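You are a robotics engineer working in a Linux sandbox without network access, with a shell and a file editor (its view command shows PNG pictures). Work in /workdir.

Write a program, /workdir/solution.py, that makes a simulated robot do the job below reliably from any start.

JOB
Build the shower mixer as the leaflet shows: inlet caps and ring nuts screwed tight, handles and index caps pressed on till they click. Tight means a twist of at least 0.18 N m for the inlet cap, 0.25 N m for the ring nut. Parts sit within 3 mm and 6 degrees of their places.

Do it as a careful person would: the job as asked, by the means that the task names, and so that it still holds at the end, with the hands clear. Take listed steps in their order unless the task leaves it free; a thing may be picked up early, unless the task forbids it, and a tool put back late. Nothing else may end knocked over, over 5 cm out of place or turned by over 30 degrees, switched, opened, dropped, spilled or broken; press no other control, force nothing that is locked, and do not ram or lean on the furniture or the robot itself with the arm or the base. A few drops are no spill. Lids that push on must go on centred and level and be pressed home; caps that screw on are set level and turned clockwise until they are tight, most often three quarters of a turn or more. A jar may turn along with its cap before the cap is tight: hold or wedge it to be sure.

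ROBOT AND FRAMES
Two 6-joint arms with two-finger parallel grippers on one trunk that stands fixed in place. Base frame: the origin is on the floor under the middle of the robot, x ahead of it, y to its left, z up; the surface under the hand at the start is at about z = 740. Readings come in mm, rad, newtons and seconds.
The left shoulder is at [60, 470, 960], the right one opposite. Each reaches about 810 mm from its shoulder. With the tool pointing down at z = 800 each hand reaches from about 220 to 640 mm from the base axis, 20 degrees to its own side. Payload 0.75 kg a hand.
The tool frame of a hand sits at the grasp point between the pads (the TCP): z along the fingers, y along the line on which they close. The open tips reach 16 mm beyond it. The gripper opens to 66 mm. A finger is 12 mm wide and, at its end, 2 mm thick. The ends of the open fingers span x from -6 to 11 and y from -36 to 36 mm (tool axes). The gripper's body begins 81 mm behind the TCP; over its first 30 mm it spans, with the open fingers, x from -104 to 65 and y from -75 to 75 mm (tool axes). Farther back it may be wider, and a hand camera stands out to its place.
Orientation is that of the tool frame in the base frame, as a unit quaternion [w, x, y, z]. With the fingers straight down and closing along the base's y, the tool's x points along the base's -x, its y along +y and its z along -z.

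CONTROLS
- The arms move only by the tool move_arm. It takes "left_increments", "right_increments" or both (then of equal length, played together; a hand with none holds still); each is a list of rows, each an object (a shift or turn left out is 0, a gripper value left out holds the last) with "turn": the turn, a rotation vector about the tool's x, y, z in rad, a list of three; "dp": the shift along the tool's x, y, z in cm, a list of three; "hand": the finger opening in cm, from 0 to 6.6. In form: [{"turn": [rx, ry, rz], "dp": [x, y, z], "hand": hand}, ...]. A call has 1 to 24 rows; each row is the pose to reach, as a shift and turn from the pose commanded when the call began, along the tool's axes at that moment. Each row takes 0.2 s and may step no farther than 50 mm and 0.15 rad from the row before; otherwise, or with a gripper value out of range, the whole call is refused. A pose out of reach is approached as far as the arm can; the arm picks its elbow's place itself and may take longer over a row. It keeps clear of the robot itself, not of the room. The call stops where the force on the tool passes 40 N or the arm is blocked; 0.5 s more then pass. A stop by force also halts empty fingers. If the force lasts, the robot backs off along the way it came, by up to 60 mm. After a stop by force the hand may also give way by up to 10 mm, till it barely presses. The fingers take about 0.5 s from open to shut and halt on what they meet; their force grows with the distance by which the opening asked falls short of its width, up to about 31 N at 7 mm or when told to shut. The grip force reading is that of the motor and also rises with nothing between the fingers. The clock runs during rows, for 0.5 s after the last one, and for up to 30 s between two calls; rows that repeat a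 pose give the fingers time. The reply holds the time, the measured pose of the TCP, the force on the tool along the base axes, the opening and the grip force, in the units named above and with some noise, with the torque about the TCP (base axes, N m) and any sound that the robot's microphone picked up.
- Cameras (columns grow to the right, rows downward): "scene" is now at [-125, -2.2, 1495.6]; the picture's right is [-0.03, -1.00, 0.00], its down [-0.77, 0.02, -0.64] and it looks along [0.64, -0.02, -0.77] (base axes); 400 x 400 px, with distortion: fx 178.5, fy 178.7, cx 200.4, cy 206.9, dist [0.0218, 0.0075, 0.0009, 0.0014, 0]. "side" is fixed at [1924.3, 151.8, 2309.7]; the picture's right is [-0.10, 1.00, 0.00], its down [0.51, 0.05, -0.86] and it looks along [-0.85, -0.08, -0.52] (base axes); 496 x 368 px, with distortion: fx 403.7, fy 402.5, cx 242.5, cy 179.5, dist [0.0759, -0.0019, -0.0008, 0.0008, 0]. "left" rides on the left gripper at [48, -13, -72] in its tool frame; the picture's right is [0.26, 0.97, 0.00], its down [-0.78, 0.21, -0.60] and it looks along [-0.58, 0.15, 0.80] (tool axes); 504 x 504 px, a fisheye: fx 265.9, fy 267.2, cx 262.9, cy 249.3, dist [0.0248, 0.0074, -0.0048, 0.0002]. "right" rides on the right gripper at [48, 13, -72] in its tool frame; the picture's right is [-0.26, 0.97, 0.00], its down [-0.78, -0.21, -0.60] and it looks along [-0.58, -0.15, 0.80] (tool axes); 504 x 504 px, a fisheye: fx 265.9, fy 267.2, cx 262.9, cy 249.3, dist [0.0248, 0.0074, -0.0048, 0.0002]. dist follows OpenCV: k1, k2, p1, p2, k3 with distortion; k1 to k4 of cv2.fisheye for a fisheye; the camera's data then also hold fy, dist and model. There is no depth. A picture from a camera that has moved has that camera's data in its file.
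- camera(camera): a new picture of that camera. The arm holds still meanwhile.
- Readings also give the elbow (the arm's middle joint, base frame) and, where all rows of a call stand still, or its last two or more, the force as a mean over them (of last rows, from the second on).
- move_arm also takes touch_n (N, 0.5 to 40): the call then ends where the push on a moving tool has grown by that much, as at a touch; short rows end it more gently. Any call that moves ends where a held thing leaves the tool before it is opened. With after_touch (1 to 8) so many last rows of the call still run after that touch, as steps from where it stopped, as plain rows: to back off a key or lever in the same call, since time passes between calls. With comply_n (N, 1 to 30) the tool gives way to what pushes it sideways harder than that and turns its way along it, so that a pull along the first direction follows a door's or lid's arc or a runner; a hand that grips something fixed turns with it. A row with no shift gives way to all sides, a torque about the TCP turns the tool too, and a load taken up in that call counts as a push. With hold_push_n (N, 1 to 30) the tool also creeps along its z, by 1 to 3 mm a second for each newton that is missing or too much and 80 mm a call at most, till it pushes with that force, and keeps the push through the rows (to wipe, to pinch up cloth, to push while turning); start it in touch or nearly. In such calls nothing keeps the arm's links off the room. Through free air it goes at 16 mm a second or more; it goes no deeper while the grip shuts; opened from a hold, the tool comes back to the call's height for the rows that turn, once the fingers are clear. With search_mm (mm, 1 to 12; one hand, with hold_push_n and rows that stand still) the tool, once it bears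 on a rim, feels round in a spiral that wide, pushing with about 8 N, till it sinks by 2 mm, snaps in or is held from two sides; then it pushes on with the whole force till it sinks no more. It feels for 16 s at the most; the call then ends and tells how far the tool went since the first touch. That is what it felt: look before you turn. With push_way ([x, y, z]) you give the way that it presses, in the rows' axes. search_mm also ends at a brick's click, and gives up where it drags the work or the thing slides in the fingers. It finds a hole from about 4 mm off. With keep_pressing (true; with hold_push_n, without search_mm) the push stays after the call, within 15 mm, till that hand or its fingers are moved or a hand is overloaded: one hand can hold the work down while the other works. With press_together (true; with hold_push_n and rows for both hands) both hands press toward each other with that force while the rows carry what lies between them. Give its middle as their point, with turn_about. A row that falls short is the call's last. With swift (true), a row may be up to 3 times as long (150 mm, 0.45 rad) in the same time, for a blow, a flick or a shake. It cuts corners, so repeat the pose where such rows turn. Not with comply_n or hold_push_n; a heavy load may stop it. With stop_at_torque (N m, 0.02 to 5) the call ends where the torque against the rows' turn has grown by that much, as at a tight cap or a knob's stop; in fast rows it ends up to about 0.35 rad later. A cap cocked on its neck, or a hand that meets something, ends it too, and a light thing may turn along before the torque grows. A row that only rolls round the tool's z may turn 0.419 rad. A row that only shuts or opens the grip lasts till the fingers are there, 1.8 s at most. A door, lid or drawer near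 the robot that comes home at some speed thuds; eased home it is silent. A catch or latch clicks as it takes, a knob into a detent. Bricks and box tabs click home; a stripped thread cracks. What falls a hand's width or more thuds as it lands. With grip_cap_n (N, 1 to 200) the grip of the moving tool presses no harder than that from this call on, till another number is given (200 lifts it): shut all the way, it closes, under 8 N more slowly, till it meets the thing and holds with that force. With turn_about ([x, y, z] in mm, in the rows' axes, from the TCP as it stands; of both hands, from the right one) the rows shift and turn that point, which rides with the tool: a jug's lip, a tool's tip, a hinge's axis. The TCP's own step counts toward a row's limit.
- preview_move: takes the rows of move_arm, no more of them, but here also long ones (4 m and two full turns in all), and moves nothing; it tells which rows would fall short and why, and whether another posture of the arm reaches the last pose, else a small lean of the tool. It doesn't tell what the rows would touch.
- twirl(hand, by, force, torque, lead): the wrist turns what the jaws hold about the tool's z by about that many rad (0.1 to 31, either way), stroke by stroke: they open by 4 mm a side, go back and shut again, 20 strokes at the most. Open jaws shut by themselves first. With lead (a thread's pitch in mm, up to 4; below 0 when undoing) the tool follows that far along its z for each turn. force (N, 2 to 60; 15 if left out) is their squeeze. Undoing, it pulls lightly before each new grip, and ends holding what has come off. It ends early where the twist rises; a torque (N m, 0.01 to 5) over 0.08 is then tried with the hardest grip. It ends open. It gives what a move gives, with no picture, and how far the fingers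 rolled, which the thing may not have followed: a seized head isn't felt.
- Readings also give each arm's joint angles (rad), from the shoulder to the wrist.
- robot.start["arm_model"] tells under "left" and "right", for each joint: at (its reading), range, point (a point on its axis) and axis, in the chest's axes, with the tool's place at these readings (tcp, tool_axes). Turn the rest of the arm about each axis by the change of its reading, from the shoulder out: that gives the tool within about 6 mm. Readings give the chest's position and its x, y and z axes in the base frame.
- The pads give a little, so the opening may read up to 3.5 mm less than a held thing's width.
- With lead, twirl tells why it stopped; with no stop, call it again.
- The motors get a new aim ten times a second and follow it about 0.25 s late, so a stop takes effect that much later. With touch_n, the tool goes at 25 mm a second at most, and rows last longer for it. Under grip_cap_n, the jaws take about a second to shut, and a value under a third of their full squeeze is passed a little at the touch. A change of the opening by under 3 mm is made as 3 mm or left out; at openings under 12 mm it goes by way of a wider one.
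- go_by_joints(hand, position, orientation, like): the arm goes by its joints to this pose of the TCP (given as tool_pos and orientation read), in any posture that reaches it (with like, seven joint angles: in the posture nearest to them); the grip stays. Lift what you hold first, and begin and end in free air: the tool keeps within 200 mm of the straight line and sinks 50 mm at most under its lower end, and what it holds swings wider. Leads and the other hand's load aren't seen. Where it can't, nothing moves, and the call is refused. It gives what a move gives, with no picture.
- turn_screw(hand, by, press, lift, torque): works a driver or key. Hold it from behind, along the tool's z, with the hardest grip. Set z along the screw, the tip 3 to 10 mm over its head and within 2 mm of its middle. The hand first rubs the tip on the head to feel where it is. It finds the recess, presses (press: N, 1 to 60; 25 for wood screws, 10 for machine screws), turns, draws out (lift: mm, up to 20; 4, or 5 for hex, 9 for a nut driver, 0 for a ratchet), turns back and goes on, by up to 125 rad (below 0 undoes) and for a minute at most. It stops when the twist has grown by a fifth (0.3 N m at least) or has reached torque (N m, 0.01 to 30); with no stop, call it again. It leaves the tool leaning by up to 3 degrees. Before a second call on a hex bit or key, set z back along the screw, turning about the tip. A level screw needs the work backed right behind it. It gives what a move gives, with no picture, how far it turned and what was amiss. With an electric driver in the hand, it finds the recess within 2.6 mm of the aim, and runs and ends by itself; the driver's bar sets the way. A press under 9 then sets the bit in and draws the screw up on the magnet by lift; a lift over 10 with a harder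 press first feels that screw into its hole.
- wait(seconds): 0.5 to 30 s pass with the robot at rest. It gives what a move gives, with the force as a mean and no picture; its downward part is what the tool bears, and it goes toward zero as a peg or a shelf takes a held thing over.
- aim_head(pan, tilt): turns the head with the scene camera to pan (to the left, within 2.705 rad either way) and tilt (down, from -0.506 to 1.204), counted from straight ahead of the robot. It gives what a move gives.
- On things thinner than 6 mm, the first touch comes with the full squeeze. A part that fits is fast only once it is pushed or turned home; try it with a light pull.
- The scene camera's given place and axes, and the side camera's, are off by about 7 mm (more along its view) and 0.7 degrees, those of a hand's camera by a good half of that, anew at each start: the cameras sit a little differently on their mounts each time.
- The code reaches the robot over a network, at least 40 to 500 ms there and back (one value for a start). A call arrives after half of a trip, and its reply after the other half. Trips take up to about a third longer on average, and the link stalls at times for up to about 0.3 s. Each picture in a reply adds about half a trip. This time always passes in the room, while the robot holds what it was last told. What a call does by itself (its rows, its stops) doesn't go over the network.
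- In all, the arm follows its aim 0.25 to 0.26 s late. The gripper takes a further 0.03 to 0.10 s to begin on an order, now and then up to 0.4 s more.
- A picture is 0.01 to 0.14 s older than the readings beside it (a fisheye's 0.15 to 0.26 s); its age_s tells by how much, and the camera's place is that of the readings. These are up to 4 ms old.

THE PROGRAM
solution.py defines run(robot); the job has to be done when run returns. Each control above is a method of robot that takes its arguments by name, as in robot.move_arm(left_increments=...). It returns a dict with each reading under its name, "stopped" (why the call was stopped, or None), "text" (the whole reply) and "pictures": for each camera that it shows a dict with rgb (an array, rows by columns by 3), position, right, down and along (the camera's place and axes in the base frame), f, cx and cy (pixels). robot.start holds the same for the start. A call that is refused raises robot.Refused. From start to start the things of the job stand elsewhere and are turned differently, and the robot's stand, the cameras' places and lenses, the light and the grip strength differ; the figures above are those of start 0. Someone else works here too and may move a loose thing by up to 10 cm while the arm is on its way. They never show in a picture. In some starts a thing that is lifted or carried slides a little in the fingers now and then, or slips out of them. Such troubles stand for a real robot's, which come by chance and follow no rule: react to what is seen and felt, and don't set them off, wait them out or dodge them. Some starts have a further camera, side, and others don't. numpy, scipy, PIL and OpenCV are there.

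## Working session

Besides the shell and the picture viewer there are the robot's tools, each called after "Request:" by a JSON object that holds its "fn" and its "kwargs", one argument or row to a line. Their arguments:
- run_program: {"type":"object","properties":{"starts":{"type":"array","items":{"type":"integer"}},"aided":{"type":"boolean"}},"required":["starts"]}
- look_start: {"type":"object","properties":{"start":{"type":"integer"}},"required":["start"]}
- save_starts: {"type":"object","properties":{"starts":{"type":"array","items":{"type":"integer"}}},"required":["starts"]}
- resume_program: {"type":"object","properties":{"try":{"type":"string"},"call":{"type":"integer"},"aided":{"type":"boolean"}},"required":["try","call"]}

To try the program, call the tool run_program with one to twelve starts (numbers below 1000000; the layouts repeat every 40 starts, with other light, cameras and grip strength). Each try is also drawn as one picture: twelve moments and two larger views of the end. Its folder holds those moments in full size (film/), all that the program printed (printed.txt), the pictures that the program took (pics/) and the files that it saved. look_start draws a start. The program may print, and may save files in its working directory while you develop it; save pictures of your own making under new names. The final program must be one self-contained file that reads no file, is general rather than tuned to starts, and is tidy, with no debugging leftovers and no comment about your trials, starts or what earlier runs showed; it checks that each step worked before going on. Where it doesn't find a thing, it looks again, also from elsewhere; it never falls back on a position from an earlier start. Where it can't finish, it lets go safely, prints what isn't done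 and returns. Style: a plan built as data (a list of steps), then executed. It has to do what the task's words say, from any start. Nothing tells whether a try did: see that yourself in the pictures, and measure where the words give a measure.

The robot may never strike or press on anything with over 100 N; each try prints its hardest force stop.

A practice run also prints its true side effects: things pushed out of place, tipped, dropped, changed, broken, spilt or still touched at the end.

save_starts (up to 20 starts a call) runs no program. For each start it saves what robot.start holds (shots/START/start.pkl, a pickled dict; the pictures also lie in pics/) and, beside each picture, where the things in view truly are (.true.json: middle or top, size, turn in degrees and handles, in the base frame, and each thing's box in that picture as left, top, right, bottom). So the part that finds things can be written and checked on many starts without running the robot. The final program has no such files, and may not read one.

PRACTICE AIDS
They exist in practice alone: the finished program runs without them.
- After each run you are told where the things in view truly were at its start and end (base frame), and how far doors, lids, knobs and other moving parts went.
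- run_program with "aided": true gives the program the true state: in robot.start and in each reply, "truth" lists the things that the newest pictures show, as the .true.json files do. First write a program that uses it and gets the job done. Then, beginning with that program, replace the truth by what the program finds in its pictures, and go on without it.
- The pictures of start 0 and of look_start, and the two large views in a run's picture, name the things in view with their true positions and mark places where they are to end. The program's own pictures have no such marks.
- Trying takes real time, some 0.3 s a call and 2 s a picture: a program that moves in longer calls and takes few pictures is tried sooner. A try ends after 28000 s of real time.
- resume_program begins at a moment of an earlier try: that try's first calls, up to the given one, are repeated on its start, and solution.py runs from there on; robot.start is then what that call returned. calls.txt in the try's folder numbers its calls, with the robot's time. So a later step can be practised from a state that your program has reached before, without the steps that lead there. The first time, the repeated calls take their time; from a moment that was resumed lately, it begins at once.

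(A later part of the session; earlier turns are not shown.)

```bash
cd /workdir; cat src/c_view.py src/d_models.py
```

```text
# ---------------------------------------------------------------- pictures

Fit = namedtuple("Fit", "pose info support count")


class View:
    """One picture with its lens. Poses handed to it are those of a thing in the camera's frame."""

    def __init__(self, picture, white=None):
        self.f = np.array([picture["f"], picture.get("fy", picture["f"])])
        self.c = np.array([picture["cx"], picture["cy"]])
        self.dist = np.array(picture.get("dist", [0] * 5), float)
        self.fisheye = picture.get("model") == "fisheye"
        axes = np.array([picture["right"], picture["down"], picture["along"]]).T
        self.given = pose(nearest_rotation(axes), picture["position"])
        self.raw = np.asarray(picture["rgb"])
        self.blind = np.zeros(self.raw.shape[:2], np.uint8)
        if self.fisheye:
            v, u = np.mgrid[:self.raw.shape[0], :self.raw.shape[1]]
            self.blind[np.hypot(u - self.c[0], v - self.c[1]) > 1.02 * self.f[0]] = 1
        self.white = self.find_white() if white is None else white
        self.rgb = cv2.GaussianBlur((self.raw / self.white).astype(np.float32), (0, 0), 0.6)
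        self.in_front = []

    def find_white(self):
        """The colour of the bare table: the commonest tint among bright, nearly grey pixels."""
        px = self.raw[::3, ::3].reshape(-1, 3).astype(float) + 1
        tint = np.log(px[:, [0, 2]] / px[:, 1:2])
        ok = (px[:, 1] > 90) & (px.max(1) < 252) & (np.abs(tint).max(1) < 0.2)
        if ok.sum() < 50:
            return np.full(3, 200.0)
        mid = np.median(tint[ok], 0)
        for width in (0.12, 0.08, 0.05):
            near = ok & (norm(tint - mid) < width)
            mid = tint[near].mean(0) if near.any() else mid
        return 200 * np.exp([mid[0], 0, mid[1]])

    @cached_property
    def tints(self):
        """For each pixel and each stuff, how much the pixel has that stuff's colour."""
        logs = np.log(self.rgb + 0.04)
        a, b = logs[..., 0] - logs[..., 1], logs[..., 1] - logs[..., 2]
        maps = np.zeros((*a.shape, len(TINT)), np.float32)
        maps[..., BRASS] = ramp(b, 0.2, 0.45) * ramp(a, -0.05, 0.05) * ramp(b - a, -0.15, 0.05)
        maps[..., RED] = ramp(a, 0.25, 0.5) * ramp(a - b, 0.1, 0.3)
        maps[..., BLUE] = ramp(-a - b, 0.45, 0.7)
        maps[..., DARK] = ramp(np.log(cv2.medianBlur(self.raw[..., 2].copy(), 61) / self.white[2] + 0.04) - logs[..., 2], 0.15, 0.5)
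        return maps

    @cached_property
    def edges(self):
        """For each pixel and each of eight directions, how sharp an edge passes near it."""
        gx, gy = (cv2.Sobel(self.rgb, cv2.CV_32F, k, 1 - k) / 8 for k in (1, 0))
        xx, yy, xy = dot(gx, gx), dot(gy, gy), dot(gx, gy)
        size = np.sqrt((xx + yy) / 3) / (0.25 + cv2.blur(self.rgb.mean(-1), (7, 7)))
        size = np.maximum(size - 0.5 * cv2.blur(size, (9, 9)), 0) * (self.blind == 0)
        angle, sharp = np.arctan2(2 * xy, xx - yy), size ** 2 / (size ** 2 + 0.015 ** 2)
        return np.dstack([cv2.dilate((sharp * ramp(np.cos(angle - k * math.pi / 4), 0.5, 0.85)).astype(np.float32),
                                     np.ones((3, 3))) for k in range(8)])

    def project(self, X):
        k = self.dist
        if self.fisheye:
            r = np.hypot(X[..., 0], X[..., 1]) + 1e-9
            a = np.arctan2(r, X[..., 2])
            s = a * a
            scale = a * (1 + s * (k[0] + s * (k[1] + s * (k[2] + s * k[3])))) / r
            return X[..., :2] * scale[..., None] * self.f + self.c
        xy = X[..., :2] / np.maximum(X[..., 2:], 1e-6)
        s = dot(xy, xy)[..., None]
        skew = 2 * k[[2, 3]] * xy.prod(-1)[..., None] + k[[3, 2]] * (s + 2 * xy * xy)
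        return (xy * (1 + s * (k[0] + s * k[1])) + skew) * self.f + self.c

    def rays(self, uv):
        goal = np.asarray(uv, float)
        xy = (goal - self.c) / self.f
        for _ in range(6):
            a = norm(xy)[..., None] + 1e-9
            ray = np.concatenate([xy * np.sin(a) / a, np.cos(a)] if self.fisheye else [xy, a * 0 + 1], -1)
            xy = xy + (goal - self.project(ray)) / self.f
        return unit(ray)

    def clear(self, uv):
        """Which pixel places lie in the picture and not behind the hand."""
        h, w = self.blind.shape
        u, v = np.rint(uv[..., 0]).astype(int), np.rint(uv[..., 1]).astype(int)
        inside = (u > 2) & (v > 2) & (u < w - 3) & (v < h - 3)
        return inside & (self.blind[np.clip(v, 0, h - 1), np.clip(u, 0, w - 1)] == 0)

    def outline(self, shape, T):
        """The edges of a shape that this picture should show, with their normals in the picture."""
        X, out, weight, inner, outer, ids = shape.contour(inv(T)[:3, 3])
        Xc = apply(T, X)
        uv = self.project(Xc)
        n = unit(self.project(apply(T, X + 0.1 * out)) - uv)
        ok = self.clear(uv) & (Xc[:, 2] > 5)
        for other, To in self.in_front:
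            if other is not shape:
                for side in (-2.5, 2.5):
                    ray = self.rays(uv + side * n) @ To[:3, :3]
                    ok &= other.cast(inv(To)[:3, 3], ray)[0] > norm(Xc)
        return X[ok], uv[ok], n[ok], weight[ok], inner[ok], outer[ok], ids[ok]

    def strength(self, uv, n, inner, outer, offsets):
        """How strongly each sample's kind of edge shows at offsets along its normal."""
        along = np.c_[-n[:, 1], n[:, 0]][:, None]
        at = uv[:, None] + offsets[None, :, None] * n[:, None]
        step = 0.7 * n[:, None]
        g = sum(sample(self.rgb, at + s * along - step) - sample(self.rgb, at + s * along + step) for s in (-1, 1)) / 2.8
        level = sample(self.rgb, at).mean(-1).mean(-1, keepdims=True)
        tint = TINT[inner] - TINT[np.maximum(outer, 0)]
        coloured = (norm(tint) > 0.3)[:, None]
        grey = g.mean(-1)
        plain = np.where((outer == BORE)[:, None], np.maximum(grey, -0.4 * grey), 0.8 * norm(g) / 1.732)
        plain = np.where((inner == DARK)[:, None] & (outer != DARK)[:, None], np.maximum(-grey, 0), plain)
        value = np.where(coloured, 1.3 * np.maximum(dot(g, unit(tint)[:, None]), 0), plain)
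        return value / (0.25 + level) * self.clear(at)

    def peaks(self, shape, T, reach):
        """For each edge sample, the places along its normal where the picture has an edge."""
        X, uv, n, weight, inner, outer, ids = self.outline(shape, T)
        offsets = np.arange(-reach, reach + 0.1, 0.5)
        s = self.strength(uv, n, inner, outer, offsets)
        a, b, c = s[:, :-2], s[:, 1:-1], s[:, 2:]
        top = (b > a) & (b >= c) & (a > 0) & (c > 0)
        place = offsets[1:-1] + 0.25 * (a - c) / np.minimum(a - 2 * b + c, -1e-9) * top
        height = np.where(top, b * b / (b * b + 0.03 ** 2), 0) * (0.6 + 0.4 * b / (b.max(1, keepdims=True) + 1e-9))
        return X, uv, n, weight, ids, place, height

    def fit(self, shape, T, prior, scales=(3, 2, 1.2, 0.8), centre=None):
        """Move a shape till its edges lie on those of the picture.

        prior is the information matrix, in the shape's frame, of its pose about centre."""
        centre = T if centre is None else centre
        info, support, count = np.zeros((6, 6)), 0.0, 0
        for scale in scales:
            X, uv, n, weight, ids, place, height = self.peaks(shape, T, math.ceil(2.5 * scale + 1))
            count = len(X)
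            if count < 8:
                return Fit(T, np.zeros((6, 6)), 0.0, count)
            slope = np.stack([dot(self.project(apply(T, X + 0.01 * e)) - uv, n) / 0.01 for e in np.eye(3)], 1)
            J = np.hstack([slope, np.cross(X, slope)])
            d, off = np.zeros(6), twist(inv(centre) @ T)
            for _ in range(5):
                miss = place - (J @ d)[:, None]
                vote = height * np.exp(-0.5 * (miss / scale) ** 2)
                best = vote.argmax(1)[:, None]
                vote, miss = np.take_along_axis(vote, best, 1)[:, 0], np.take_along_axis(miss, best, 1)[:, 0]
                w = weight * vote / (2 * max(scale, 0.8)) ** 2
                info = J.T @ (J * w[:, None])
                d = d + np.linalg.solve(info + prior, J.T @ (w * miss) - prior @ (off + d))
            T = T @ nudge(d)
            support = float(weight @ vote / weight.sum())
        return Fit(T, info, support, count)


def loose(shift, turn):
    """The information matrix of a pose known to these standard deviations."""
    return np.diag(np.r_[np.ones(3) * shift, np.ones(3) * turn] ** -2.0)



# ---------------------------------------------------------------- the things of the job

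TABLE, TRAY = 740.0, 744.0
TOWER_X, TOWER_TOP, NECK_Y, NECK_TOP = 42.0, 58.0, 47.0, 40.15


def body_shape():
    """Origin under the middle of the base plate, x from the red tower to the blue one."""
    s = Shape()
    s.block((-87.5, -63.6, 0), (87.5, 63.6, 6.2), GREY, 0, 0.6, 0.6, 0)
    s.block((-66, -21.9, 3), (66, 21.9, 34.05), BRASS, 3, 0.7, 0, 0)
    s.block((-14.1, -60.7, 3), (14.1, 60.7, 29.8), BRASS, 3, 0.7, 0, 0)
    s.blocks.append((66, -8, 10, 82, 8, 26, BRASS))
    for way, stuff, bore in ((-1, RED, 12.9), (1, BLUE, 10.95)):
        s.patch(*sorted((way * 35.4, way * 61.25)), -40, -28.1, 6.2, stuff, 1.0)
        at = (way * TOWER_X, 0)
        s.rod(at, 24.35, 31, 37.15, BRASS, 0.4, top=0.7, sides=0, foot=0.5)
        s.rod(at, 16.3, 37.15, TOWER_TOP, BRASS, 0.8, top=0.01, foot=0, seam=0.5)
        s.hole(at, bore, TOWER_TOP, 0.5, BRASS, 1.0)
        at = (0, way * NECK_Y)
        s.rod(at, 10.1, 29.8, NECK_TOP, BRASS, 0.8, top=0.01, foot=0, seam=0.3)
        s.hole(at, 7.0, NECK_TOP, 0.5, BRASS, 1.0)
        s.blocks.append((-10, min(way * 60, way * 77), 6, 10, max(way * 60, way * 77), 26, BRASS))
    return s


def turned(*rods, hole=None):
    """A round part, origin under its foot: rods as (radius, top, stuff, options) from the foot up."""
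    s, z = Shape(), 0.0
    for radius, top, stuff, options in rods:
        s.rod((0, 0), radius, z, top, stuff, **options)
        z = top
    if hole:
        s.hole((0, 0), hole, z, 0.2, rods[-1][2], 1.0)
    return s


def cartridge_shape(radius, spindle, metal, colour):
    return turned((radius, 20, metal, dict(top=0.6)), (radius, 28.1, colour, dict(top=0, foot=0)),
                  (radius, 28.2, metal, dict(top=0.6, foot=0)), (6.95, 42.8, colour, dict(fillet=0.3, top=0.2)),
                  (spindle, 60.3, BRASS, dict(fillet=0.3, top=0.3, foot=0.7)))


def handle_shape(colour):
    return turned((20, 18.6, CHROME, dict(top=0, sides=0.3, foot=0.3)), (20, 25.4, colour, dict(fillet=1, top=0.1)),
                  (8, 30.3, CHROME, dict(fillet=0.5, top=0.3, sides=0.3, foot=0.1)))


def plate_shape():
    s = Shape()
    s.block((-76, -29, 0), (76, 29, 10), CHROME, 0, 1.0, 1.0, 0.2)
    for way in (-1, 1):
        s.hole((way * TOWER_X, 0), 23.2, 10, 0, CHROME, 1.0)
    return s


# width is where the fingers hold the part, with their tips at the height hold above its foot.
Kind = namedtuple("Kind", "shape radius height width hold")
BODY = body_shape()
KINDS = {
    "mesh strainer": Kind(turned((6.5, 22, GREY, dict(fillet=0.2, top=1))), 6.5, 22, 13, 14),
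    "inlet cap": Kind(turned((13.8, 20.2, BRASS, dict(fillet=0.4, top=0.4))), 14, 20.2, 27.6, 7),
    "red cartridge": Kind(cartridge_shape(12.5, 4.8, BRASS, RED), 12.5, 60.3, 14, 32),
    "blue cartridge": Kind(cartridge_shape(10.6, 3.8, GREY, BLUE), 10.6, 60.3, 14, 32),
    "ring nut": Kind(turned((19.2, 15.8, BRASS, dict(fillet=0.4, top=0.4)), hole=7.5), 19.5, 15.8, 38.4, 4),
    "chrome sleeve": Kind(turned((25, 16, CHROME, dict(fillet=0.4, top=1, sides=0.3, foot=0.3)),
                                 (22.5, 36, CHROME, dict(fillet=0.4, top=1, sides=0.3, foot=0, seam=0.6)), hole=20.2),
                          25, 36, 45, 21),
    "cover plate": Kind(plate_shape(), 81, 10, 58, 2.5),
    "red handle": Kind(handle_shape(RED), 20, 30.3, 40, 10),
    "blue handle": Kind(handle_shape(BLUE), 20, 30.3, 40, 10),
    "red index cap": Kind(turned((12, 10.6, RED, dict(fillet=1, top=0.2))), 12, 10.6, 24, 3),
    "blue index cap": Kind(turned((12, 10.6, BLUE, dict(fillet=1, top=0.2))), 12, 10.6, 24, 3),
}

# A finger, in tool axes with y counted outward from its tip: three straight edges that show
# against the table, each with its outward direction, and the corners of its three convex pieces.
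FINGER_EDGES = [((6.4, 0, 16), (-0.2, 0, 16), (0, -1, 1)),
                ((-2.3, 0.2, 14), (-24.9, 6.43, -48), (-1, -1, 0)),
                ((8.5, 3.3, 13.7), (17.34, 22.0, -30), (1, 1, 0.5))]
FINGER_PIECES = [[(7.8, 0, 16), (-1.6, 0, 16), (8, 2.35, 16), (19, 5.7, -38.8), (19, 25.8, -38.8), (-27, 7.2, -54)],
                 [(x, y, z) for x, z in ((19, -38.8), (24.7, -44), (27.3, -48.7), (27, -53), (24.4, -56.5), (18, -60))
                  for y in (7.3, 27.2)] + [(-25, 7.6, -57)],
                 [(x, y, z) for x in (18.5, -20) for y in (8, 27.2) for z in (-58, -80)]]


def finger_shape(gap, eye):
    s = Shape()
    for way in (-1, 1):
        for edge in FINGER_EDGES:
            a, b, out = np.array(edge) * [1, way, 1]
            a, b = a + EY * way * gap / 2, b + EY * way * gap / 2
            s.line(a, b, unit(eye - a), unit(out), 0, DARK, 1, 1, 3, 1.5)
    return s


def finger_mask(view, mount, gap):
    """The pixels of a hand's picture that its own fingers and palm cover."""
    mask = np.zeros(view.blind.shape, np.uint8)
    steps = np.linspace(0, 1, 9)[:, None]
    for way in (-1, 1):
        for piece in FINGER_PIECES:
            corners = apply(inv(mount), (np.array(piece) + EY * gap / 2) * [1, way, 1])
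            for face in ConvexHull(corners).simplices:
                rim = np.vstack([corners[face[k - 1]] * (1 - steps) + corners[face[k]] * steps for k in range(3)])
                cv2.fillPoly(mask, [np.rint(view.project(rim)).astype(np.int32)], 1)
    mask[int(view.c[1] + 0.55 * view.f[1]):] = 1
    return cv2.dilate(mask, cv2.getStructuringElement(cv2.MORPH_ELLIPSE, (5, 5)))
```

```bash
cd /workdir; cat src/e_arm.py
```

```text
# ---------------------------------------------------------------- arms

JOINTS = [0, 1, 3, 4, 5, 6]
UNROLLED = np.array([1, 1, 1, 1, 1, 0])
DOWN = np.diag([-1.0, 1.0, -1.0])
OPEN = 66.0
REACH = 550.0


class Trouble(Exception):
    """Something did not go as it should; the message says what."""


class Chain:
    """The kinematics of one arm as its motors read."""

    def __init__(self, start, side):
        model = start["arm_model"][side]
        chest = pose(nearest_rotation(np.array(start["chest axes"]).T), start["chest position"])
        self.rest = np.array(model["at"])[JOINTS]
        self.low, self.high = (np.array(model["range"])[JOINTS] + [0.04, -0.04]).T
        self.points = apply(chest, np.array(model["point"])[JOINTS])
        self.axes = unit(np.array(model["axis"])[JOINTS] @ chest[:3, :3].T)
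        self.tool = chest @ pose(nearest_rotation(np.array(model["tool_axes"]).T), model["tcp"])

    def forward(self, q):
        """The tool's pose, and its shift and turn along the base axes for each joint."""
        T, axes, points = np.eye(4), [], []
        for axis, point, angle in zip(self.axes, self.points, q - self.rest):
            axes.append(T[:3, :3] @ axis)
            points.append(apply(T, point))
            R = rot(axis * angle)
            T = T @ pose(R, point - R @ point)
        T = T @ self.tool
        return T, np.vstack([np.cross(axes, T[:3, 3] - points).T, np.array(axes).T])

    def solve(self, goal, q):
        """The joint angles near q that reach a pose, or None."""
        weight = np.repeat([1, 200], 3)
        for _ in range(50):
            T, J = self.forward(q)
            miss, J = between(T, goal) * weight, J * weight[:, None]
            if np.abs(miss).max() < 0.01:
                return q
            step = np.linalg.solve(J.T @ J + 4 * np.eye(6), J.T @ miss)
            q = q + step * min(1, 0.3 / np.abs(step).max())
            q = np.r_[np.clip(q, self.low, self.high)[:5], wrap(q[5])]
        return None


def between(a, b):
    """The shift and turn from pose a to pose b along the base axes."""
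    return np.r_[b[:3, 3] - a[:3, 3], rotvec(b[:3, :3] @ a[:3, :3].T)]


class Arm:
    """One arm with its hand and camera.

    The motors' readings are off by an angle at each joint. A Kalman filter learns these angles, the
    height and lean of the arm's mount and the body's place from pictures of the body; all poses
    that go in and out are true ones. Friction makes each joint trail its aim, which is made up for."""

    def __init__(self, robot, side):
        self.robot, self.side = robot, side
        self.way = 1 if side == "left" else -1
        self.chain = Chain(robot.start, side)
        self.shoulder = self.chain.points[1]
        self.state = np.zeros(12)
        self.doubt = np.diag(np.array([.01, .025, .025, .06, .035, .06, 3, .004, .004, 100, 100, 1]) ** 2)
        self.trail = np.array([[-4, -26, -7, -3, -4, -5], [3, 10, 5, 2, 4, 6]]) / 1000
        self.heading = np.ones(6, int)
        self.take(robot.start)
        self.aim = self.q.copy()
        self.commanded = self.chain.forward(self.aim)[0]
        self.mount = inv(self.commanded) @ View(robot.start["pictures"][side]).given
        self.white = None

    # readings

    def take(self, reply):
        self.reply = reply
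        self.gap = reply[self.side + "_finger_gap"]
        self.force = np.array(reply[self.side + "_force"], float)
        self.moment = np.array(reply[self.side + "_moment"], float)
        q = np.array(reply[self.side + "_joint angles"])[JOINTS]
        read = pose(quat_matrix(reply[self.side + "_orientation"]), reply[self.side + "_tool_pos"])
        T, J = self.chain.forward(q)
        weight = np.repeat([0.08, 0.001], 3) ** -2.0
        self.q = q + np.linalg.solve(J.T * weight @ J + np.eye(6) / 0.0007 ** 2, J.T * weight @ between(T, read))

    @staticmethod
    def footing(state):
        return pose(None, (400, 0, TABLE + state[6])) @ pose(rot([*state[7:9], 0])) @ pose(None, (-400, 0, -TABLE))

    def place(self, q, state=None):
        state = self.state if state is None else state
        return self.footing(state) @ self.chain.forward(q + state[:6])[0]

    @property
    def tool(self):
        return self.place(self.q)

    def joints_for(self, T, near=None):
        offsets = self.state[:6]
        q = self.chain.solve(inv(self.footing(self.state)) @ T, (self.q if near is None else near) + offsets)
        if q is None or (q - offsets < self.chain.low - 0.03).any() or (q - offsets > self.chain.high + 0.03).any():
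            return None
        return q - offsets

    def bearing(self, p):
        return math.atan2(p[1] - self.shoulder[1], p[0] - self.shoulder[0])

    def stretch(self, T):
        """How far the wrist is from the shoulder with the tool at this pose."""
        return norm(apply(T, (0, 0, -200)) - self.shoulder)

    def over(self, p, swing=0.0, back=0.0, reach=REACH, lean=0.0):
        """The tool pointing at a point from this far back, swung round from the arm's own bearing and
        leaning about its closing axis no more than its reach asks for."""
        upright = pose(rot(EZ * (self.bearing(p) + swing)) @ DOWN, p)
        for angle in np.arange(lean, 1.0, 0.02):
            T = upright @ pose(rot(-EY * angle * np.sign(math.cos(swing)))) @ pose(None, -EZ * back)
            if self.stretch(T) < reach:
                break
        return T

    # motion

    def play(self, aims, hand=None, **options):
        """One call of move_arm through these joint aims."""
        back = inv(self.commanded)
        poses = [self.chain.forward(q)[0] for q in aims]
        rows = [{"dp": (d[:3] / 10).tolist(), "turn": d[3:].tolist()} for d in (twist(back @ T) for T in poses)]
        if hand is not None:
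            for row in rows:
                row["hand"] = float(np.clip(hand, 0, OPEN)) / 10
        return self.send(rows, aims[-1], **options)

    def send(self, rows, aim, **options):
        reply = self.robot.move_arm(**{self.side + "_increments": rows}, **options)
        self.take(reply)
        self.aim = (self.q if reply["stopped"] else aim).copy()
        self.commanded = self.chain.forward(self.aim)[0]
        return reply

    def roll(self, angle, step=0.4, **options):
        """Turn the hand about its own axis, clockwise as seen from the wrist, by up to 3 rad."""
        n = math.ceil(abs(angle) / step)
        rows = [{"turn": [0, 0, angle * min(k + 1, n) / n]} for k in range(n + 1)]
        self.heading[5] = angle < 0
        return self.send(rows, self.aim - angle * (1 - UNROLLED), **options)

    def resync(self):
        self.aim = self.q.copy()
        self.commanded = self.chain.forward(self.aim)[0]

    def ahead(self, q, change):
        """The aim that brings the joints to q when they come there by this change."""
        self.heading = np.where(np.abs(change) > 2e-4, change > 0, self.heading).astype(int)
        return q + self.trail[self.heading, range(6)]

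    def route(self, goals, step, turn):
        """Joint angles along straight lines through the goals, or None where they are out of reach."""
        path = [self.q]
        for goal in goals:
            start, end = path[-1], self.joints_for(goal, path[-1])
            if end is None:
                return None
            T = self.place(start * UNROLLED)
            d = between(T, self.place(end * UNROLLED))
            n = max(1, math.ceil(max(norm(d[:3]) / step, (norm(d[3:]) + abs(end[5] - start[5])) / turn)))
            for k in np.arange(1, n + 1) / n:
                q = self.joints_for(pose(rot(d[3:] * k) @ T[:3, :3], T[:3, 3] + d[:3] * k), path[-1] * UNROLLED)
                if q is None:
                    return None
                path.append(np.r_[q[:5], start[5] + k * (end[5] - start[5])])
        return path

    def follow(self, path, hand=None, rest=2, **options):
        """Go along a path of joint angles; tells whether its end was reached without a stop."""
        aims = [self.aim]
        for a, b in zip(path, path[1:]):
            aim = self.ahead(b, b - a)
            d = between(self.chain.forward(aims[-1])[0], self.chain.forward(aim)[0])
            n = math.ceil(max(norm(d[:3]) / 45, norm(d[3:]) / 0.14, 1e-6))
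            aims += list(np.linspace(aims[-1], aim, n + 1)[1:])
        aims = aims[1:] + aims[-1:] * rest
        for k in range(0, len(aims), 21):
            if self.play(aims[k:k + 21], hand, **options)["stopped"]:
                return False
        return True

    def learn_trail(self, before):
        for j in np.flatnonzero((self.q - before) * (2 * self.heading - 1) > 0.004):
            now = self.trail[self.heading[j], j]
            self.trail[self.heading[j], j] += np.clip(0.35 * (self.aim[j] - self.q[j] - now), -0.004, 0.004)

    def go(self, *goals, hand=None, step=25.0, rest=2):
        """Move through free air."""
        path = self.route(goals, step, 0.12)
        if path is None:
            raise Trouble(f"the {self.side} arm cannot reach {goals[-1][:3, 3].round()}")
        if not self.follow(path, hand, rest):
            raise Trouble(f"the {self.side} arm was stopped: {self.reply['stopped']}")
        self.learn_trail(path[max(len(path) - 3, 0)])

    def settle(self, goal, across=0.4, along=1.0, tilt=0.012, point=(0, 0, 16), tries=12):
        """Creep till a point of the tool is where the goal pose has it; returns the sideways miss."""
        stuck = np.zeros(6)
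        scale = np.array([across, across, along, tilt, tilt, 0.04])
        for left in range(tries, -1, -1):
            T, J = self.chain.forward(self.q + self.state[:6])
            J[:3] += np.cross(J[3:].T, T[:3, :3] @ point).T
            miss = between(self.tool @ pose(None, point), goal @ pose(None, point))
            if not left or (norm(miss[:2]) < across and abs(miss[2]) < along and norm(miss[3:5]) < tilt):
                return norm(miss[:2])
            A, b = J / scale[:, None], miss / scale
            step = self.fewest_joints(A, b)
            before, way = self.q, (step > 0).astype(int)
            turned = (way != self.heading) & (step != 0)
            stuck[turned] = 0
            aim = np.where(turned, self.q + 0.75 * self.trail[way, range(6)] + 0.25 * self.trail[1 - way, range(6)],
                           self.aim) + step + np.sign(step) * stuck
            self.heading = np.where(step != 0, way, self.heading)
            if self.play([(self.aim + aim) / 2, aim])["stopped"]:
                raise Trouble(f"the {self.side} arm was stopped: {self.reply['stopped']}")
            stuck = np.where(np.abs(self.q - before) < 0.3 * np.abs(step), stuck + 0.001, 0)

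    @staticmethod
    def fewest_joints(A, b):
        """The joint step that best makes up a miss, given that each joint that moves adds scatter."""
        best = (np.inf, None)
        for code in range(1, 64):
            used = [j for j in range(6) if code >> j & 1]
            step = np.zeros(6)
            step[used] = np.linalg.solve(A[:, used].T @ A[:, used], A[:, used].T @ b)
            cost = ((b - A @ step) ** 2).sum() + (A[:, used] ** 2).sum() * 0.0012 ** 2
            best = min(best, (cost, step), key=lambda pair: pair[0])
        return best[1]

    def relax(self):
        """Aim where the arm stands, so that it no longer pushes or pulls."""
        self.play(list(np.linspace(self.aim, self.q + self.trail.mean(0), 4)[1:]))

    def grip(self, gap, rows=4, **options):
        return self.play([self.aim] * rows, gap, **options)

    def refresh(self, seconds=0.5):
        self.take(self.robot.wait(seconds=seconds))

    # camera

    def look(self):
        """A picture with the fingers masked and the camera's true pose."""
        view = View(self.robot.camera(camera=self.side)["pictures"][self.side], self.white)
        view.q, view.gap = self.q, self.gap
        view.pose = self.tool @ self.mount
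        view.bare = view.blind.copy()
        view.blind |= finger_mask(view, self.mount, self.gap)
        return view

    def find_fingers(self, view):
        """Learn how the camera sits on the hand from where the open fingers show."""
        masked, view.blind = view.blind, view.bare
        fit = view.fit(finger_shape(view.gap, self.mount[:3, 3]), inv(self.mount), loose(5, 0.007),
                       (12, 10, 8, 6, 4, 3, 2, 1.2, 0.8))
        view.blind = masked
        if fit.support < 0.6:
            return False
        self.mount, self.white = inv(fit.pose), view.white
        view.pose = self.place(view.q) @ self.mount
        view.blind = view.bare | finger_mask(view, self.mount, view.gap)
        return True

    def body_seen(self, q, state):
        return inv(self.place(q, state) @ self.mount) @ flat_pose(*state[9:11], TABLE, state[11])

    def forget_body(self, T):
        self.state[9:] = *T[:2, 3], yaw_of(T)
        self.doubt[9:], self.doubt[:, 9:] = 0, 0
        self.doubt[9:, 9:] = np.diag([50.0, 50.0, 0.5]) ** 2

    def calibrate(self, view, fit):
        """One update of the filter from a fit of the body; returns how surprising it was."""
        noise = np.linalg.inv(fit.info + loose(20, 0.2)) + np.linalg.inv(loose(0.25, 0.0015))
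        state, tiny = self.state, np.r_[[1e-5] * 6, 1e-2, 1e-5, 1e-5, 1e-2, 1e-2, 1e-5]
        for _ in range(3):
            miss = twist(inv(fit.pose) @ self.body_seen(view.q, state))
            H = np.array([twist(inv(fit.pose) @ self.body_seen(view.q, state + d)) - miss for d in np.diag(tiny)]).T / tiny
            spread = np.linalg.inv(H @ self.doubt @ H.T + noise)
            news = H @ (state - self.state) - miss
            state = self.state + self.doubt @ H.T @ spread @ news
        surprise = float(news @ spread @ news)
        if surprise < 40:
            self.state, self.doubt = state, self.doubt - self.doubt @ H.T @ spread @ H @ self.doubt
            view.pose = self.place(view.q) @ self.mount
        return surprise
```

```bash
cd /workdir; cat src/f_search.py dev/harness.py dev/xlib.py
```

```text
# ---------------------------------------------------------------- finding things

def lookup(view, maps, uv, layers):
    """The maps' values at pixel places, each from its own layer, and which of them are in plain view."""
    h, w = view.blind.shape
    u, v = np.clip(uv[..., 0] + 0.5, 0, w - 1).astype(int), np.clip(uv[..., 1] + 0.5, 0, h - 1).astype(int)
    seen = view.clear(uv)
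    return maps[v, u, layers] * seen, seen


def brass_pattern(view, T):
    """Points of the body that should look like brass from this camera (+1), and points that should not."""
    eye = apply(inv(T), view.pose[:3, 3])
    grid = square_grid(np.arange(-100, 101, 8.0), np.arange(-96, 97, 8.0)) + EZ * 25
    depth, stuff = BODY.cast(eye, unit(grid - eye))
    brass = stuff == BRASS
    return np.where(brass[:, None], eye + unit(grid - eye) * depth[:, None], grid), np.where(brass, 1, -0.7) / brass.sum()


def match_brass(view, T, span, step, turns, lifts=(0,)):
    """The poses near T, best first, at which the body would cover the brass in the picture."""
    shifts = square_grid(*[np.arange(-span, span + 1, step)] * 2)
    found = []
    for turn in turns:
        for lift in lifts:
            guess = T @ flat_pose(0, 0, lift, turn)
            X, weight = brass_pattern(view, guess)
            uv = view.project(apply(inv(view.pose), apply(guess, X) + shifts[:, None]))
            value, seen = lookup(view, view.tints, uv, BRASS)
            score = value @ weight
            found.append((score.max(), moved(guess, shifts[score.argmax()])))
    return sorted(found, key=lambda pair: -pair[0])


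def labels_agree(view, T):
    """Positive where the body's red and blue labels show in their places, negative where they are swapped."""
    spots = square_grid(np.linspace(38, 58, 6), np.linspace(-38, -30, 3)) + EZ * 6.2
    total = 0.0
    for flip in (1, -1):
        for way, stuff in ((-1, RED), (1, BLUE)):
            uv = view.project(apply(T, spots * [way * flip, flip, 1]))
            total += flip * lookup(view, view.tints, uv, stuff)[0].mean()
    return total


def fit_body(view, guess, shift, turn, scales=(5, 4, 3, 3, 2, 2, 1.2, 0.8, 0.8)):
    return view.fit(BODY, inv(view.pose) @ guess, loose(shift, turn), scales)


def search_body(view):
    """The body anywhere on the table in this picture: a fit and how sure its way round is, or None."""
    xs, ys = np.arange(200, 760, 6.0), np.arange(-500, 500, 6.0)
    grid = square_grid(xs, ys) + EZ * (TABLE + 30)
    brass = lookup(view, view.tints, view.project(apply(inv(view.pose), grid)), BRASS)[0].reshape(len(xs), len(ys))
    mass = cv2.GaussianBlur(brass, (0, 0), 6).ravel()
    for _ in range(3):
        at = grid[mass.argmax()]
        if mass.max() < 0.2:
            break
        mass[norm(grid - at) < 110] = 0
        rough = match_brass(view, flat_pose(*at[:2], TABLE), 30, 6, np.arange(0, math.pi, 0.17))
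        fits = []
        for _, T in rough[:2]:
            T = match_brass(view, T, 12, 3, (-0.08, 0, 0.08), (-14, 0, 14))[0][1]
            fits.append(fit_body(view, T, 15, 0.07))
            fits.append(fit_body(view, view.pose @ fits[-1].pose @ flat_pose(0, 0, 0, math.pi), 15, 0.07, (2, 1.2, 0.8, 0.8)))
        fit = max(fits, key=lambda f: f.support + 0.2 * labels_agree(view, f.pose))
        if fit.support > 0.4 and fit.count > 200:
            return fit
    return None


def pattern(view, shape, T, most=90):
    """What a shape at a pose should look like: edge points with their directions and weights, and
    pairs of points across its edges of which the first should have a colour and the second should not."""
    eye = apply(inv(T), view.pose[:3, 3])
    X, out, weight, _, _, _ = shape.contour(eye)
    some = np.unique(np.linspace(0, len(X) - 1, most).astype(int))
    X, out, weight = X[some], out[some], weight[some]
    to_camera = inv(view.pose) @ T
    n = view.project(apply(to_camera, X + 0.1 * out)) - view.project(apply(to_camera, X))
    layer = np.rint(np.arctan2(n[:, 1], n[:, 0]) * 8 / math.pi).astype(int) % 8
    first, second = np.vstack([X - 2 * out, X + 2 * out]), np.vstack([X + 2 * out, X - 2 * out])
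    stuff, other = (shape.cast(eye, unit(P - eye))[1] for P in (first, second))
    pair = np.isin(stuff, (BRASS, RED, BLUE)) & (stuff != other)
    return X, layer, weight, first[pair], second[pair], stuff[pair]


def scan(view, shape, T, shifts):
    """How well a shape matches the picture at these shifts from a pose, and how much of it is in view."""
    X, layer, weight, first, second, stuff = pattern(view, shape, T)
    to_camera = inv(view.pose)
    shifts = (shifts @ to_camera[:3, :3].T)[:, None].astype(np.float32)

    def at(points):
        return view.project(apply(to_camera @ T, points).astype(np.float32) + shifts)

    value, seen = lookup(view, view.edges, at(X), layer)
    share = seen @ weight / weight.sum()
    score = value @ weight / weight.sum() / np.maximum(share, 0.6)
    if len(stuff) > 8:
        (inside, seen), (outside, also) = (lookup(view, view.tints, at(P), stuff) for P in (first, second))
        both = seen & also
        score = (score + ((inside - outside) * both).sum(1) / np.maximum(both.sum(1), 0.6 * len(stuff))) / 2
    return score, share


import pickle, time
np.set_printoptions(suppress=True, linewidth=200, precision=2)
LOGF = open('log.txt', 'w'); SHOTS = []; TAG = ['']
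def log(*a):
    print(*[round(float(x), 2) if isinstance(x, (float, np.floating)) else x for x in a], file=LOGF, flush=True)
class Rec:
    def __init__(s, robot): s.r = robot; s.start = robot.start; s.Refused = robot.Refused; s.n = 0; s.truth = {}; s.note(robot.start)
    def note(s, r):
        s.last = r
        seen = {}
        for t in r.get('truth') or []: seen.setdefault(t['name'], []).append(t)
        for k, v in seen.items():
            old = [o for o in s.truth.get(k, []) if all(norm(np.array(o['centre']) - t['centre']) > 30 for t in v)] if len(v) < 2 and k in ('mesh strainer','inlet cap','ring nut','chrome sleeve') else []
            s.truth[k] = v + old[:2 - len(v)]
    def __getattr__(s, name):
        f = getattr(s.r, name)
        def g(**kw):
            s.n += 1; r = f(**kw); s.note(r)
            if name != 'camera':
                extra = [l for l in r['text'].split('\n') if not l.startswith(('clock', 'left', 'right', 'chest', 'head'))]
                if extra or r['stopped']: log('   call', s.n, name, {k: v for k, v in kw.items() if 'increments' not in k}, '|', ' / '.join(extra))
            return r
        return g
_look = Arm.look
def _rec_look(self):
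    v = _look(self)
    SHOTS.append(dict(pic=self.robot.last['pictures'][self.side], truth=self.robot.last.get('truth'), view=v, arm=self, mount=self.mount, side=self.side, tag=TAG[0], call=self.robot.n))
    return v
Arm.look = _rec_look
PLAYS = []
_send = Arm.send
def _rec_send(self, rows, aim, **o):
    r = _send(self, rows, aim, **o)
    PLAYS.append(dict(side=self.side, aim=aim.copy(), q=self.q.copy(), F=self.force.copy(), M=self.moment.copy(), J=self.chain.forward(self.q)[1], tool=self.tool, tag=TAG[0], call=self.robot.n, stopped=r['stopped'], gap=self.gap, o=o, clock=r['clock']))
    return r
Arm.send = _rec_send
def dump():
    pickle.dump(PLAYS, open('plays.pkl', 'wb'))
    out = []
    for s in SHOTS:
        v = s['view']; out.append(dict(pic=s['pic'], truth=s['truth'], pose=v.pose, gap=v.gap, white=v.white, mount=s['arm'].mount, side=s['side'], tag=s['tag'], call=s['call'], q=v.q, fits=s.get('fits',[])))
    pickle.dump(out, open('shots.pkl', 'wb'))
def true_pose(t): return flat_pose(t['centre'][0], t['centre'][1], t['foot_top_z'][0], math.radians(t['yaw']))
def run(robot):
    try: main(Rec(robot))
    except Exception:
        import traceback; log(traceback.format_exc()); print(traceback.format_exc()[-400:])
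    dump()
PAD=np.array([3.1,0,16.])
def home(A): return pose(DOWN,(300,A.way*340,960))
def upright(W,z=None,about=(0,0,0)):
    T=flat_pose(None,0,0,yaw_of(W));T[:3,3]=apply(W,about)-T[:3,:3]@about
    if z is not None:T[2,3]=z
    return T
class X:
    def __init__(s,robot):
        s.robot=robot
        if 'arm_model' in robot.start and robot.start['clock']<0.1:
            s.L,s.R=Arm(robot,'left'),Arm(robot,'right');s.d={}
        else:
            D=pickle.load(open(RESUME,'rb'));s.d=D['d'];robot.truth=D['truth'];robot.n=D['n']
            for k in 'LR':
                A=Arm.__new__(Arm);A.__dict__.update(D[k]);A.robot=robot;c=Chain.__new__(Chain);c.__dict__.update(A.chain);A.chain=c;setattr(s,k,A)
    def ckpt(s,name):
        s.L.refresh()
        D=dict(d=s.d,truth=s.robot.truth,n=s.robot.n)
        for k in 'LR':
            a=dict(getattr(s,k).__dict__);a.pop('robot');a['chain']=a['chain'].__dict__;D[k]=a
        pickle.dump(D,open(f'ck_{name}.pkl','wb'));log('CHECKPOINT',name,s.robot.n)
    def tr(s,name,near=None):
        t=min(s.robot.truth[name],key=lambda t:0 if near is None else norm(np.array(t['centre'][:2])-near[:2]));return t
    def rel(s,name,at):
        B=true_pose(s.tr('mixer body'));t=s.tr(name,apply(B,(*at,0)))
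        return f"{name}: off {apply(inv(B),t['centre'])[:2]-at} z {np.array(t['foot_top_z'])-740} tilt {t['tilt']} yaw {t['yaw']} body {B[:2,3]} {math.degrees(yaw_of(B)):.0f}"
    def calib(s,A,W):
        A.forget_body(W)
        for yaw,back,lean,dx in((0,130,0,0),(1.1,120,0.0,10),(0.3,100,0.35,0),(-1.1,120,0.1,-10),(-0.3,90,0,0)):
            p=W[:3,3]+[dx,0,35]
            A.go(A.over(p,yaw*(1 if A.stretch(A.over(p,0,back,999))<590 else 0.6),back,575,lean));TAG[0]='cal';v=A.look()
            f=search_body(v);c=A.calibrate(v,f);W=upright(v.pose@f.pose,TABLE)
        log(A.side,'cal',f.support,c,W[:3,3],np.degrees(yaw_of(W)),np.degrees(A.state[:6]))
        s.d[A.side]=W;s.d['off'+A.side]=(W[:3,3]-true_pose(s.tr('mixer body'))[:3,3])*[1,1,0]
        return W
    def first(s,A):
        A.go(pose(rot(EZ*-A.way*0.6)@DOWN,(380,A.way*110,930)))
        v=A.look();A.find_fingers(v);f=search_body(v);return upright(v.pose@f.pose,TABLE)
    def drag(s,goal=np.array([303,18,TABLE])):
        for A in(s.L,s.R):A.go(home(A),hand=OPEN)
        W=s.first(s.L)
        _,side,w=min((norm(apply(W,(w*42,0,0))-A.shoulder),A.side,w) for A in(s.L,s.R) for w in(-1,1))
        A=s.L if side=='left' else s.R
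        if A is s.R:s.L.go(home(s.L));W=s.first(A)
        W=s.calib(A,W);TAG[0]='drag'
        for k in range(3):
            d=goal-W[:3,3]
            if norm(d)<22:break
            p=apply(W,(w*42,0,TOWER_TOP));G=A.over(p,0,0,570);rm=(16.3+(12.9 if w<0 else 10.95))/2
            side=min((-1,1),key=lambda e:abs(np.cross(p+e*rm*G[:3,1]-W[:3,3],d)[2]))
            G=pose(G[:3,:3],p+side*rm*G[:3,1]-EZ*9-G[:3,0]*[1,1,0]*4.5*math.hypot(*G[:2,2]))@pose(None,-PAD)
            A.go(moved(G,EZ*40),hand=22);v=A.look();f=search_body(v);W2=upright(v.pose@f.pose);G=moved(G,apply(W2,(w*42,0,TOWER_TOP))-p)
            A.go(moved(G,EZ*14));A.settle(moved(G,EZ*14),1,2,0.02,tries=5);A.go(G,step=6);A.look();log('in',between(A.tool,G)[:3])
            A.grip(0,6);log('grip',A.gap,A.force)
            try:
                for k in(0.5,1):
                    G2=moved(G,d*[k,k*k,0]+unit(d)*20);A.follow(A.route([G2],10,0.1));A.look();log('drag',A.gap,A.force,between(A.tool,G2)[:3],s.tr('mixer body'))
            except Trouble as e:log(e)
            A.relax();A.grip(18);A.go(moved(A.tool,EZ*30),step=8);A.go(A.over(goal+EZ*35,0,130),hand=OPEN)
            v=A.look();W=upright(v.pose@search_body(v).pose,TABLE);log('now',W[:3,3],s.tr('mixer body'))
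        if A is s.R:s.calib(A,W);A.go(home(A));s.first(s.L)
        s.calib(s.L,W);s.L.go(home(s.L))
        if A is s.L:s.first(s.R);s.calib(s.R,W);s.R.go(home(s.R))

    def find(s,A,name,near):
        K=KINDS[name];t=s.tr(name,near);T=true_pose(t);T[:3,3]+=s.d['off'+A.side]
        p=T[:3,3]+EZ*K.height;G=A.over(p,0,55,lean=0.2 if A.stretch(A.over(p))>450 else 0);G[2,3]=max(G[2,3],835 if A is s.L else 815)
        A.go(moved(A.tool,EZ*max(0,860-A.tool[2,3])),moved(G,EZ*20),G,hand=OPEN);TAG[0]='find '+name;v=A.look()
        grid=square_grid(*[np.arange(-20,20,1.5)]*2);sc,_=scan(v,K.shape,T,grid);T=moved(T,grid[sc.argmax()])
        f=v.fit(K.shape,inv(v.pose)@T,loose([5,5,1],[.003,.003,.05 if name=='cover plate' else .001]),(2,1.5,1,1));P=upright(v.pose@f.pose)
        log('find',name,sc.max(),f.support,P[:3,3]);return P
    def pick(s,A,name,near,lean=0,x=3.1,hold=None):
        K=KINDS[name];P=s.find(A,name,near);p=P[:3,3]+EZ*(hold or K.hold)
        G=A.over(p,0,16,lean=lean)@pose(None,(-x,0,0));up=moved(G,EZ*(K.height-(hold or K.hold)+8))
        A.go(moved(up,EZ*10),hand=min(66,2*K.radius+16));A.go(up);A.go(G,step=6);A.settle(G,0.8,0.8,0.02,tries=6)
        H=inv(A.tool)@P;H[1,3]=0;log('grasp miss',between(A.tool,G)[:3])
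        A.grip(0,5);A.go(moved(A.tool,EZ*25),moved(A.tool,EZ*(850-A.tool[2,3])));TAG[0]='held '+name
        v=A.look();H2=s.held(A,v,name,H);log('held gap',A.gap,twist(inv(H)@H2)*[1,1,1,57,57,57]);return H2
    def held(s,A,v,name,H):
        K=KINDS[name];c=pose(None,(0,0,K.hold))
        Ad=np.eye(6);Ad[0,4]=K.hold;Ad[1,3]=-K.hold
        f=v.fit(K.shape,inv(A.mount)@H,Ad.T@loose(1.5,[.03,.03,.03 if name=='cover plate' else .001])@Ad,(4,3,2,1.5,1,1));SHOTS[-1]['fits']=SHOTS[-1].get('fits',[])+[(name,f.pose)]
        log('   held fit',f.support,f.count);return A.mount@f.pose
    def body(s,A,v,W):
        f=v.fit(s.asm(),inv(v.pose)@W,loose([4,4,1],[.004,.004,.04]),(8,6,4,3,2,1.2,.8,.8));SHOTS[-1]['fits']=SHOTS[-1].get('fits',[])+[('body',f.pose)]
        W2=upright(v.pose@f.pose,about=(0,0,50));log('   body fit',f.support,f.count,between(W,W2)*[1,1,1,57,57,57]);s.d[A.side]=W2;return W2
    def aim_for(s,A,H,p,yaw=None):
        """tool pose that holds the part upright with its foot at p"""
        Rt=rot(EZ*(A.bearing(p) if yaw is None else yaw))@DOWN
        u=H[:3,2];R=turn_between(Rt@u,EZ)@Rt
        return pose(R,p-R@H[:3,3])
    def bring(s,A,name,H,at,z,gap=2.0):
        W=s.d[A.side];TAG[0]='bring '+name
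        G=s.aim_for(A,H,apply(W,(*at,max(z+25,s.d.get('top',58)+12))));A.go(moved(G,EZ*max(10,850-G[2,3])),G)
        for k in range(2):
            v=A.look();H=s.held(A,v,name,H);v.in_front=[(KINDS[name].shape,inv(A.mount)@H)];W=s.body(A,v,W)
            G=s.aim_for(A,H,apply(W,(*at,z+(10 if k==0 else gap))));A.go(G,step=8)
        m=A.settle(G,0.5,1.0,0.015,H[:3,3],tries=10);log('settled',m,between(A.tool@H,G@H)[:3])
        return H,W
    def where(s,A,H,W,at):
        P=inv(W)@A.tool@H;return f"foot {P[:3,3]-[*at,0]} tilt {np.degrees(P[:2,2])} F {A.force}"
    def press(s,A,force,rows=5,**o):
        way=inv(A.commanded)@A.chain.forward(A.aim+A.joints_for(moved(A.tool,-EZ*5))-A.q)[0]
        r=A.play([A.aim]*rows,hold_push_n=force,push_way=unit(way[:3,3]).tolist(),**o);return r

    def tool_for(s,A,H,p,u=EX,th=0.0,yaw=None):
        G=s.aim_for(A,H,p,yaw);R=rot(np.cross(EZ,u)*th)
        return pose(R@G[:3,:3],p+R@(G[:3,3]-p))
    def approach(s,A,name,H,at,z):
        W=s.d[A.side];TAG[0]='bring '+name
        G=s.aim_for(A,H,apply(W,(*at,max(z+12,s.d.get('top',58)+8))));A.go(moved(G,EZ*max(10,850-G[2,3])),G)
        for k in range(2):
            v=A.look();H=s.held(A,v,name,H);v.in_front=[(KINDS[name].shape,inv(A.mount)@H)];W=s.body(A,v,W)
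            if k==0:A.go(s.aim_for(A,H,apply(W,(*at,z+8))),step=8)
        return H,W
    def mate(s,A,H,p,r,peg,th,e=2.5,deep=7,off=(0,0),o=None,yaw=None):
        if o is None:b=A.bearing(p);o=np.array([math.cos(b),math.sin(b),0])
        t=np.cross(EZ,o)
        def st():
            d=(A.tool@H)[:3,3]-p;return np.array([d@o,d@t,d[2]])
        c=p+off[0]*o+off[1]*t;u=-o;f=u if peg else -u
        T=lambda a,z,th:s.tool_for(A,H,c+f*a+EZ*z,u,th,yaw)
        G=T(-e,r*th+2.5,th);A.go(moved(G,EZ*4));A.go(G,step=3);A.settle(G,0.9,1.5,0.02,H[:3,3],tries=4);s0=st()
        A.follow(A.route([T(-e,-2.5,th),T(e,-6,th)],1.3,0.1));s1=st()
        A.follow(A.route([T(1,-deep,0)],1.5,0.025));s2=st()
        log('   mate',s0,s1,s2,A.force);return s2
    def lower(s,A,H,p,z,yaw=None):
        A.follow(A.route([s.tool_for(A,H,p+EZ*z,yaw=yaw)],3,0.05));d=(A.tool@H)[:3,3]-p;log('   lower',z,d,A.force);return d
    def let_go(s,A,gap,up=30):
        A.relax();A.grip(gap);A.go(moved(A.tool,EZ*up),step=8)
    def twirl(s,A,**o):
        r=s.robot.twirl(hand=A.side,**o);A.take(r);A.resync();log('   twirl',A.gap,A.force,A.tool[:3,3],r['stopped'])
    def survey(s,A):
        TAG[0]='over'
        for p in((500,A.way*250),(560,A.way*380)):
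            A.go(A.over(np.array([*p,TABLE]),0,170,540),hand=OPEN);A.look()
    def bear(s,A,H,p,z0,seat,yaw=None,lag=7):
        z=z0
        while True:
            z=max(z-5,seat-lag-2);A.follow(A.route([s.tool_for(A,H,p+EZ*z,yaw=yaw)],3,0.05));d=(A.tool@H)[:3,3]-p
            log('   bear',z,d,A.force)
            if d[2]-z>lag or z<=seat-lag-2:return d[2]
    def wind(s,A):
        while A.aim[5]<2.85:A.roll(-min(2.9,2.9-A.aim[5]))
    def screw(s,A,n,p,torque,at):
        K=KINDS[n];G=A.over(p+EZ*(K.hold+1),0,16,600);TAG[0]='screw'
        A.go(G,step=4,hand=K.width+14)
        for stroke in range(4):
            s.wind(A);G2=pose(A.place(np.r_[A.joints_for(G)[:5],A.q[5]])[:3,:3],G[:3,3]);A.settle(G2,0.8,1.0,0.015,tries=6);log('regrip',between(A.tool,G2)[:3])
            A.grip(0,5,grip_cap_n=12);log('   gripped',A.gap,A.force,A.moment);r=None
            while A.aim[5]>-2.6:
                r=A.roll(min(1.0,A.aim[5]+2.7),0.15,stop_at_torque=0.12);log('   roll',A.q[5],(A.q[5]-A.aim[5])*1e3,A.moment,A.gap,between(G,A.tool)[:3],A.force)
                if r['stopped']:break
            A.look();log(s.rel(n,at))
            if r['stopped']:
                A.grip(0,4,grip_cap_n=200)
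                for k in range(14):
                    if A.aim[5]<-2.95:break
                    A.roll(0.03);log('   tight',A.q[5],(A.q[5]-A.aim[5])*1e3,A.moment,A.gap)
                    if A.moment[2]>torque:A.look();log(s.rel(n,at));return True
                A.look();log(s.rel(n,at))
            A.relax();A.grip(K.width+14,grip_cap_n=200);A.go(pose(A.tool[:3,:3],G[:3,3]))
    def asm(s):
        S=BODY
        for n,at in s.d.get('on',[]):S=S.joined(KINDS[n].shape,np.array(at,float))
        return S
    def on(s,n,at,z):s.d['on']=s.d.get('on',[])+[(n,(*at,z))]
    def screw2(s,A,n,p,torque,at,hold):
        K=KINDS[n];TAG[0]='screw';c=pose(None,(-3,0,-16));q0=A.joints_for(A.over(p+EZ*hold,0,16,620));total=0
        def T(r,z=0):return pose(rot(EZ*(A.bearing(p)+r))@DOWN,p+EZ*(hold+z))@c
        for stroke in range(6):
            A.go(T(A.q[5]),step=4,hand=K.width+16);s.wind(A);A.go(T(2.8));A.settle(T(2.8),0.9,1.2,0.02,tries=10);log('regrip',between(A.tool,T(2.8))[:3])
            A.grip(0,4);r=2.8
            while r>-2.7:
                path=[A.joints_for(T(r,-1.5))]
                for a in np.arange(r-0.1,max(r-1.95,-2.85),-0.1):path.append(A.joints_for(T(a,-1.5),path[-1]))
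                ok=A.follow(path,rest=1,stop_at_torque=0.15);r=a if ok else A.q[5]-(path[0][5]-r)
                log('   roll',total+2.8-r,A.moment[2],A.gap,between(T(r),A.tool)[:3])
                if not ok:
                    A.look();log(s.rel(n,at))
                    for k in range(9):
                        A.roll(0.025);m=A.moment[2];A.refresh();log('   tight',A.q[5]*1e3,(A.q[5]-A.aim[5])*1e3,m,A.reply[A.side+'_moment'][2],A.gap,between(T(r),A.tool)[:3])
                        if m>torque or A.gap<K.width-4:break
                    A.look();log(s.rel(n,at))
                    if m>0.2 or A.gap<K.width-4:return True
                    r-=0.22
            total+=2.8-r;A.relax();A.grip(K.width+16,3)
```

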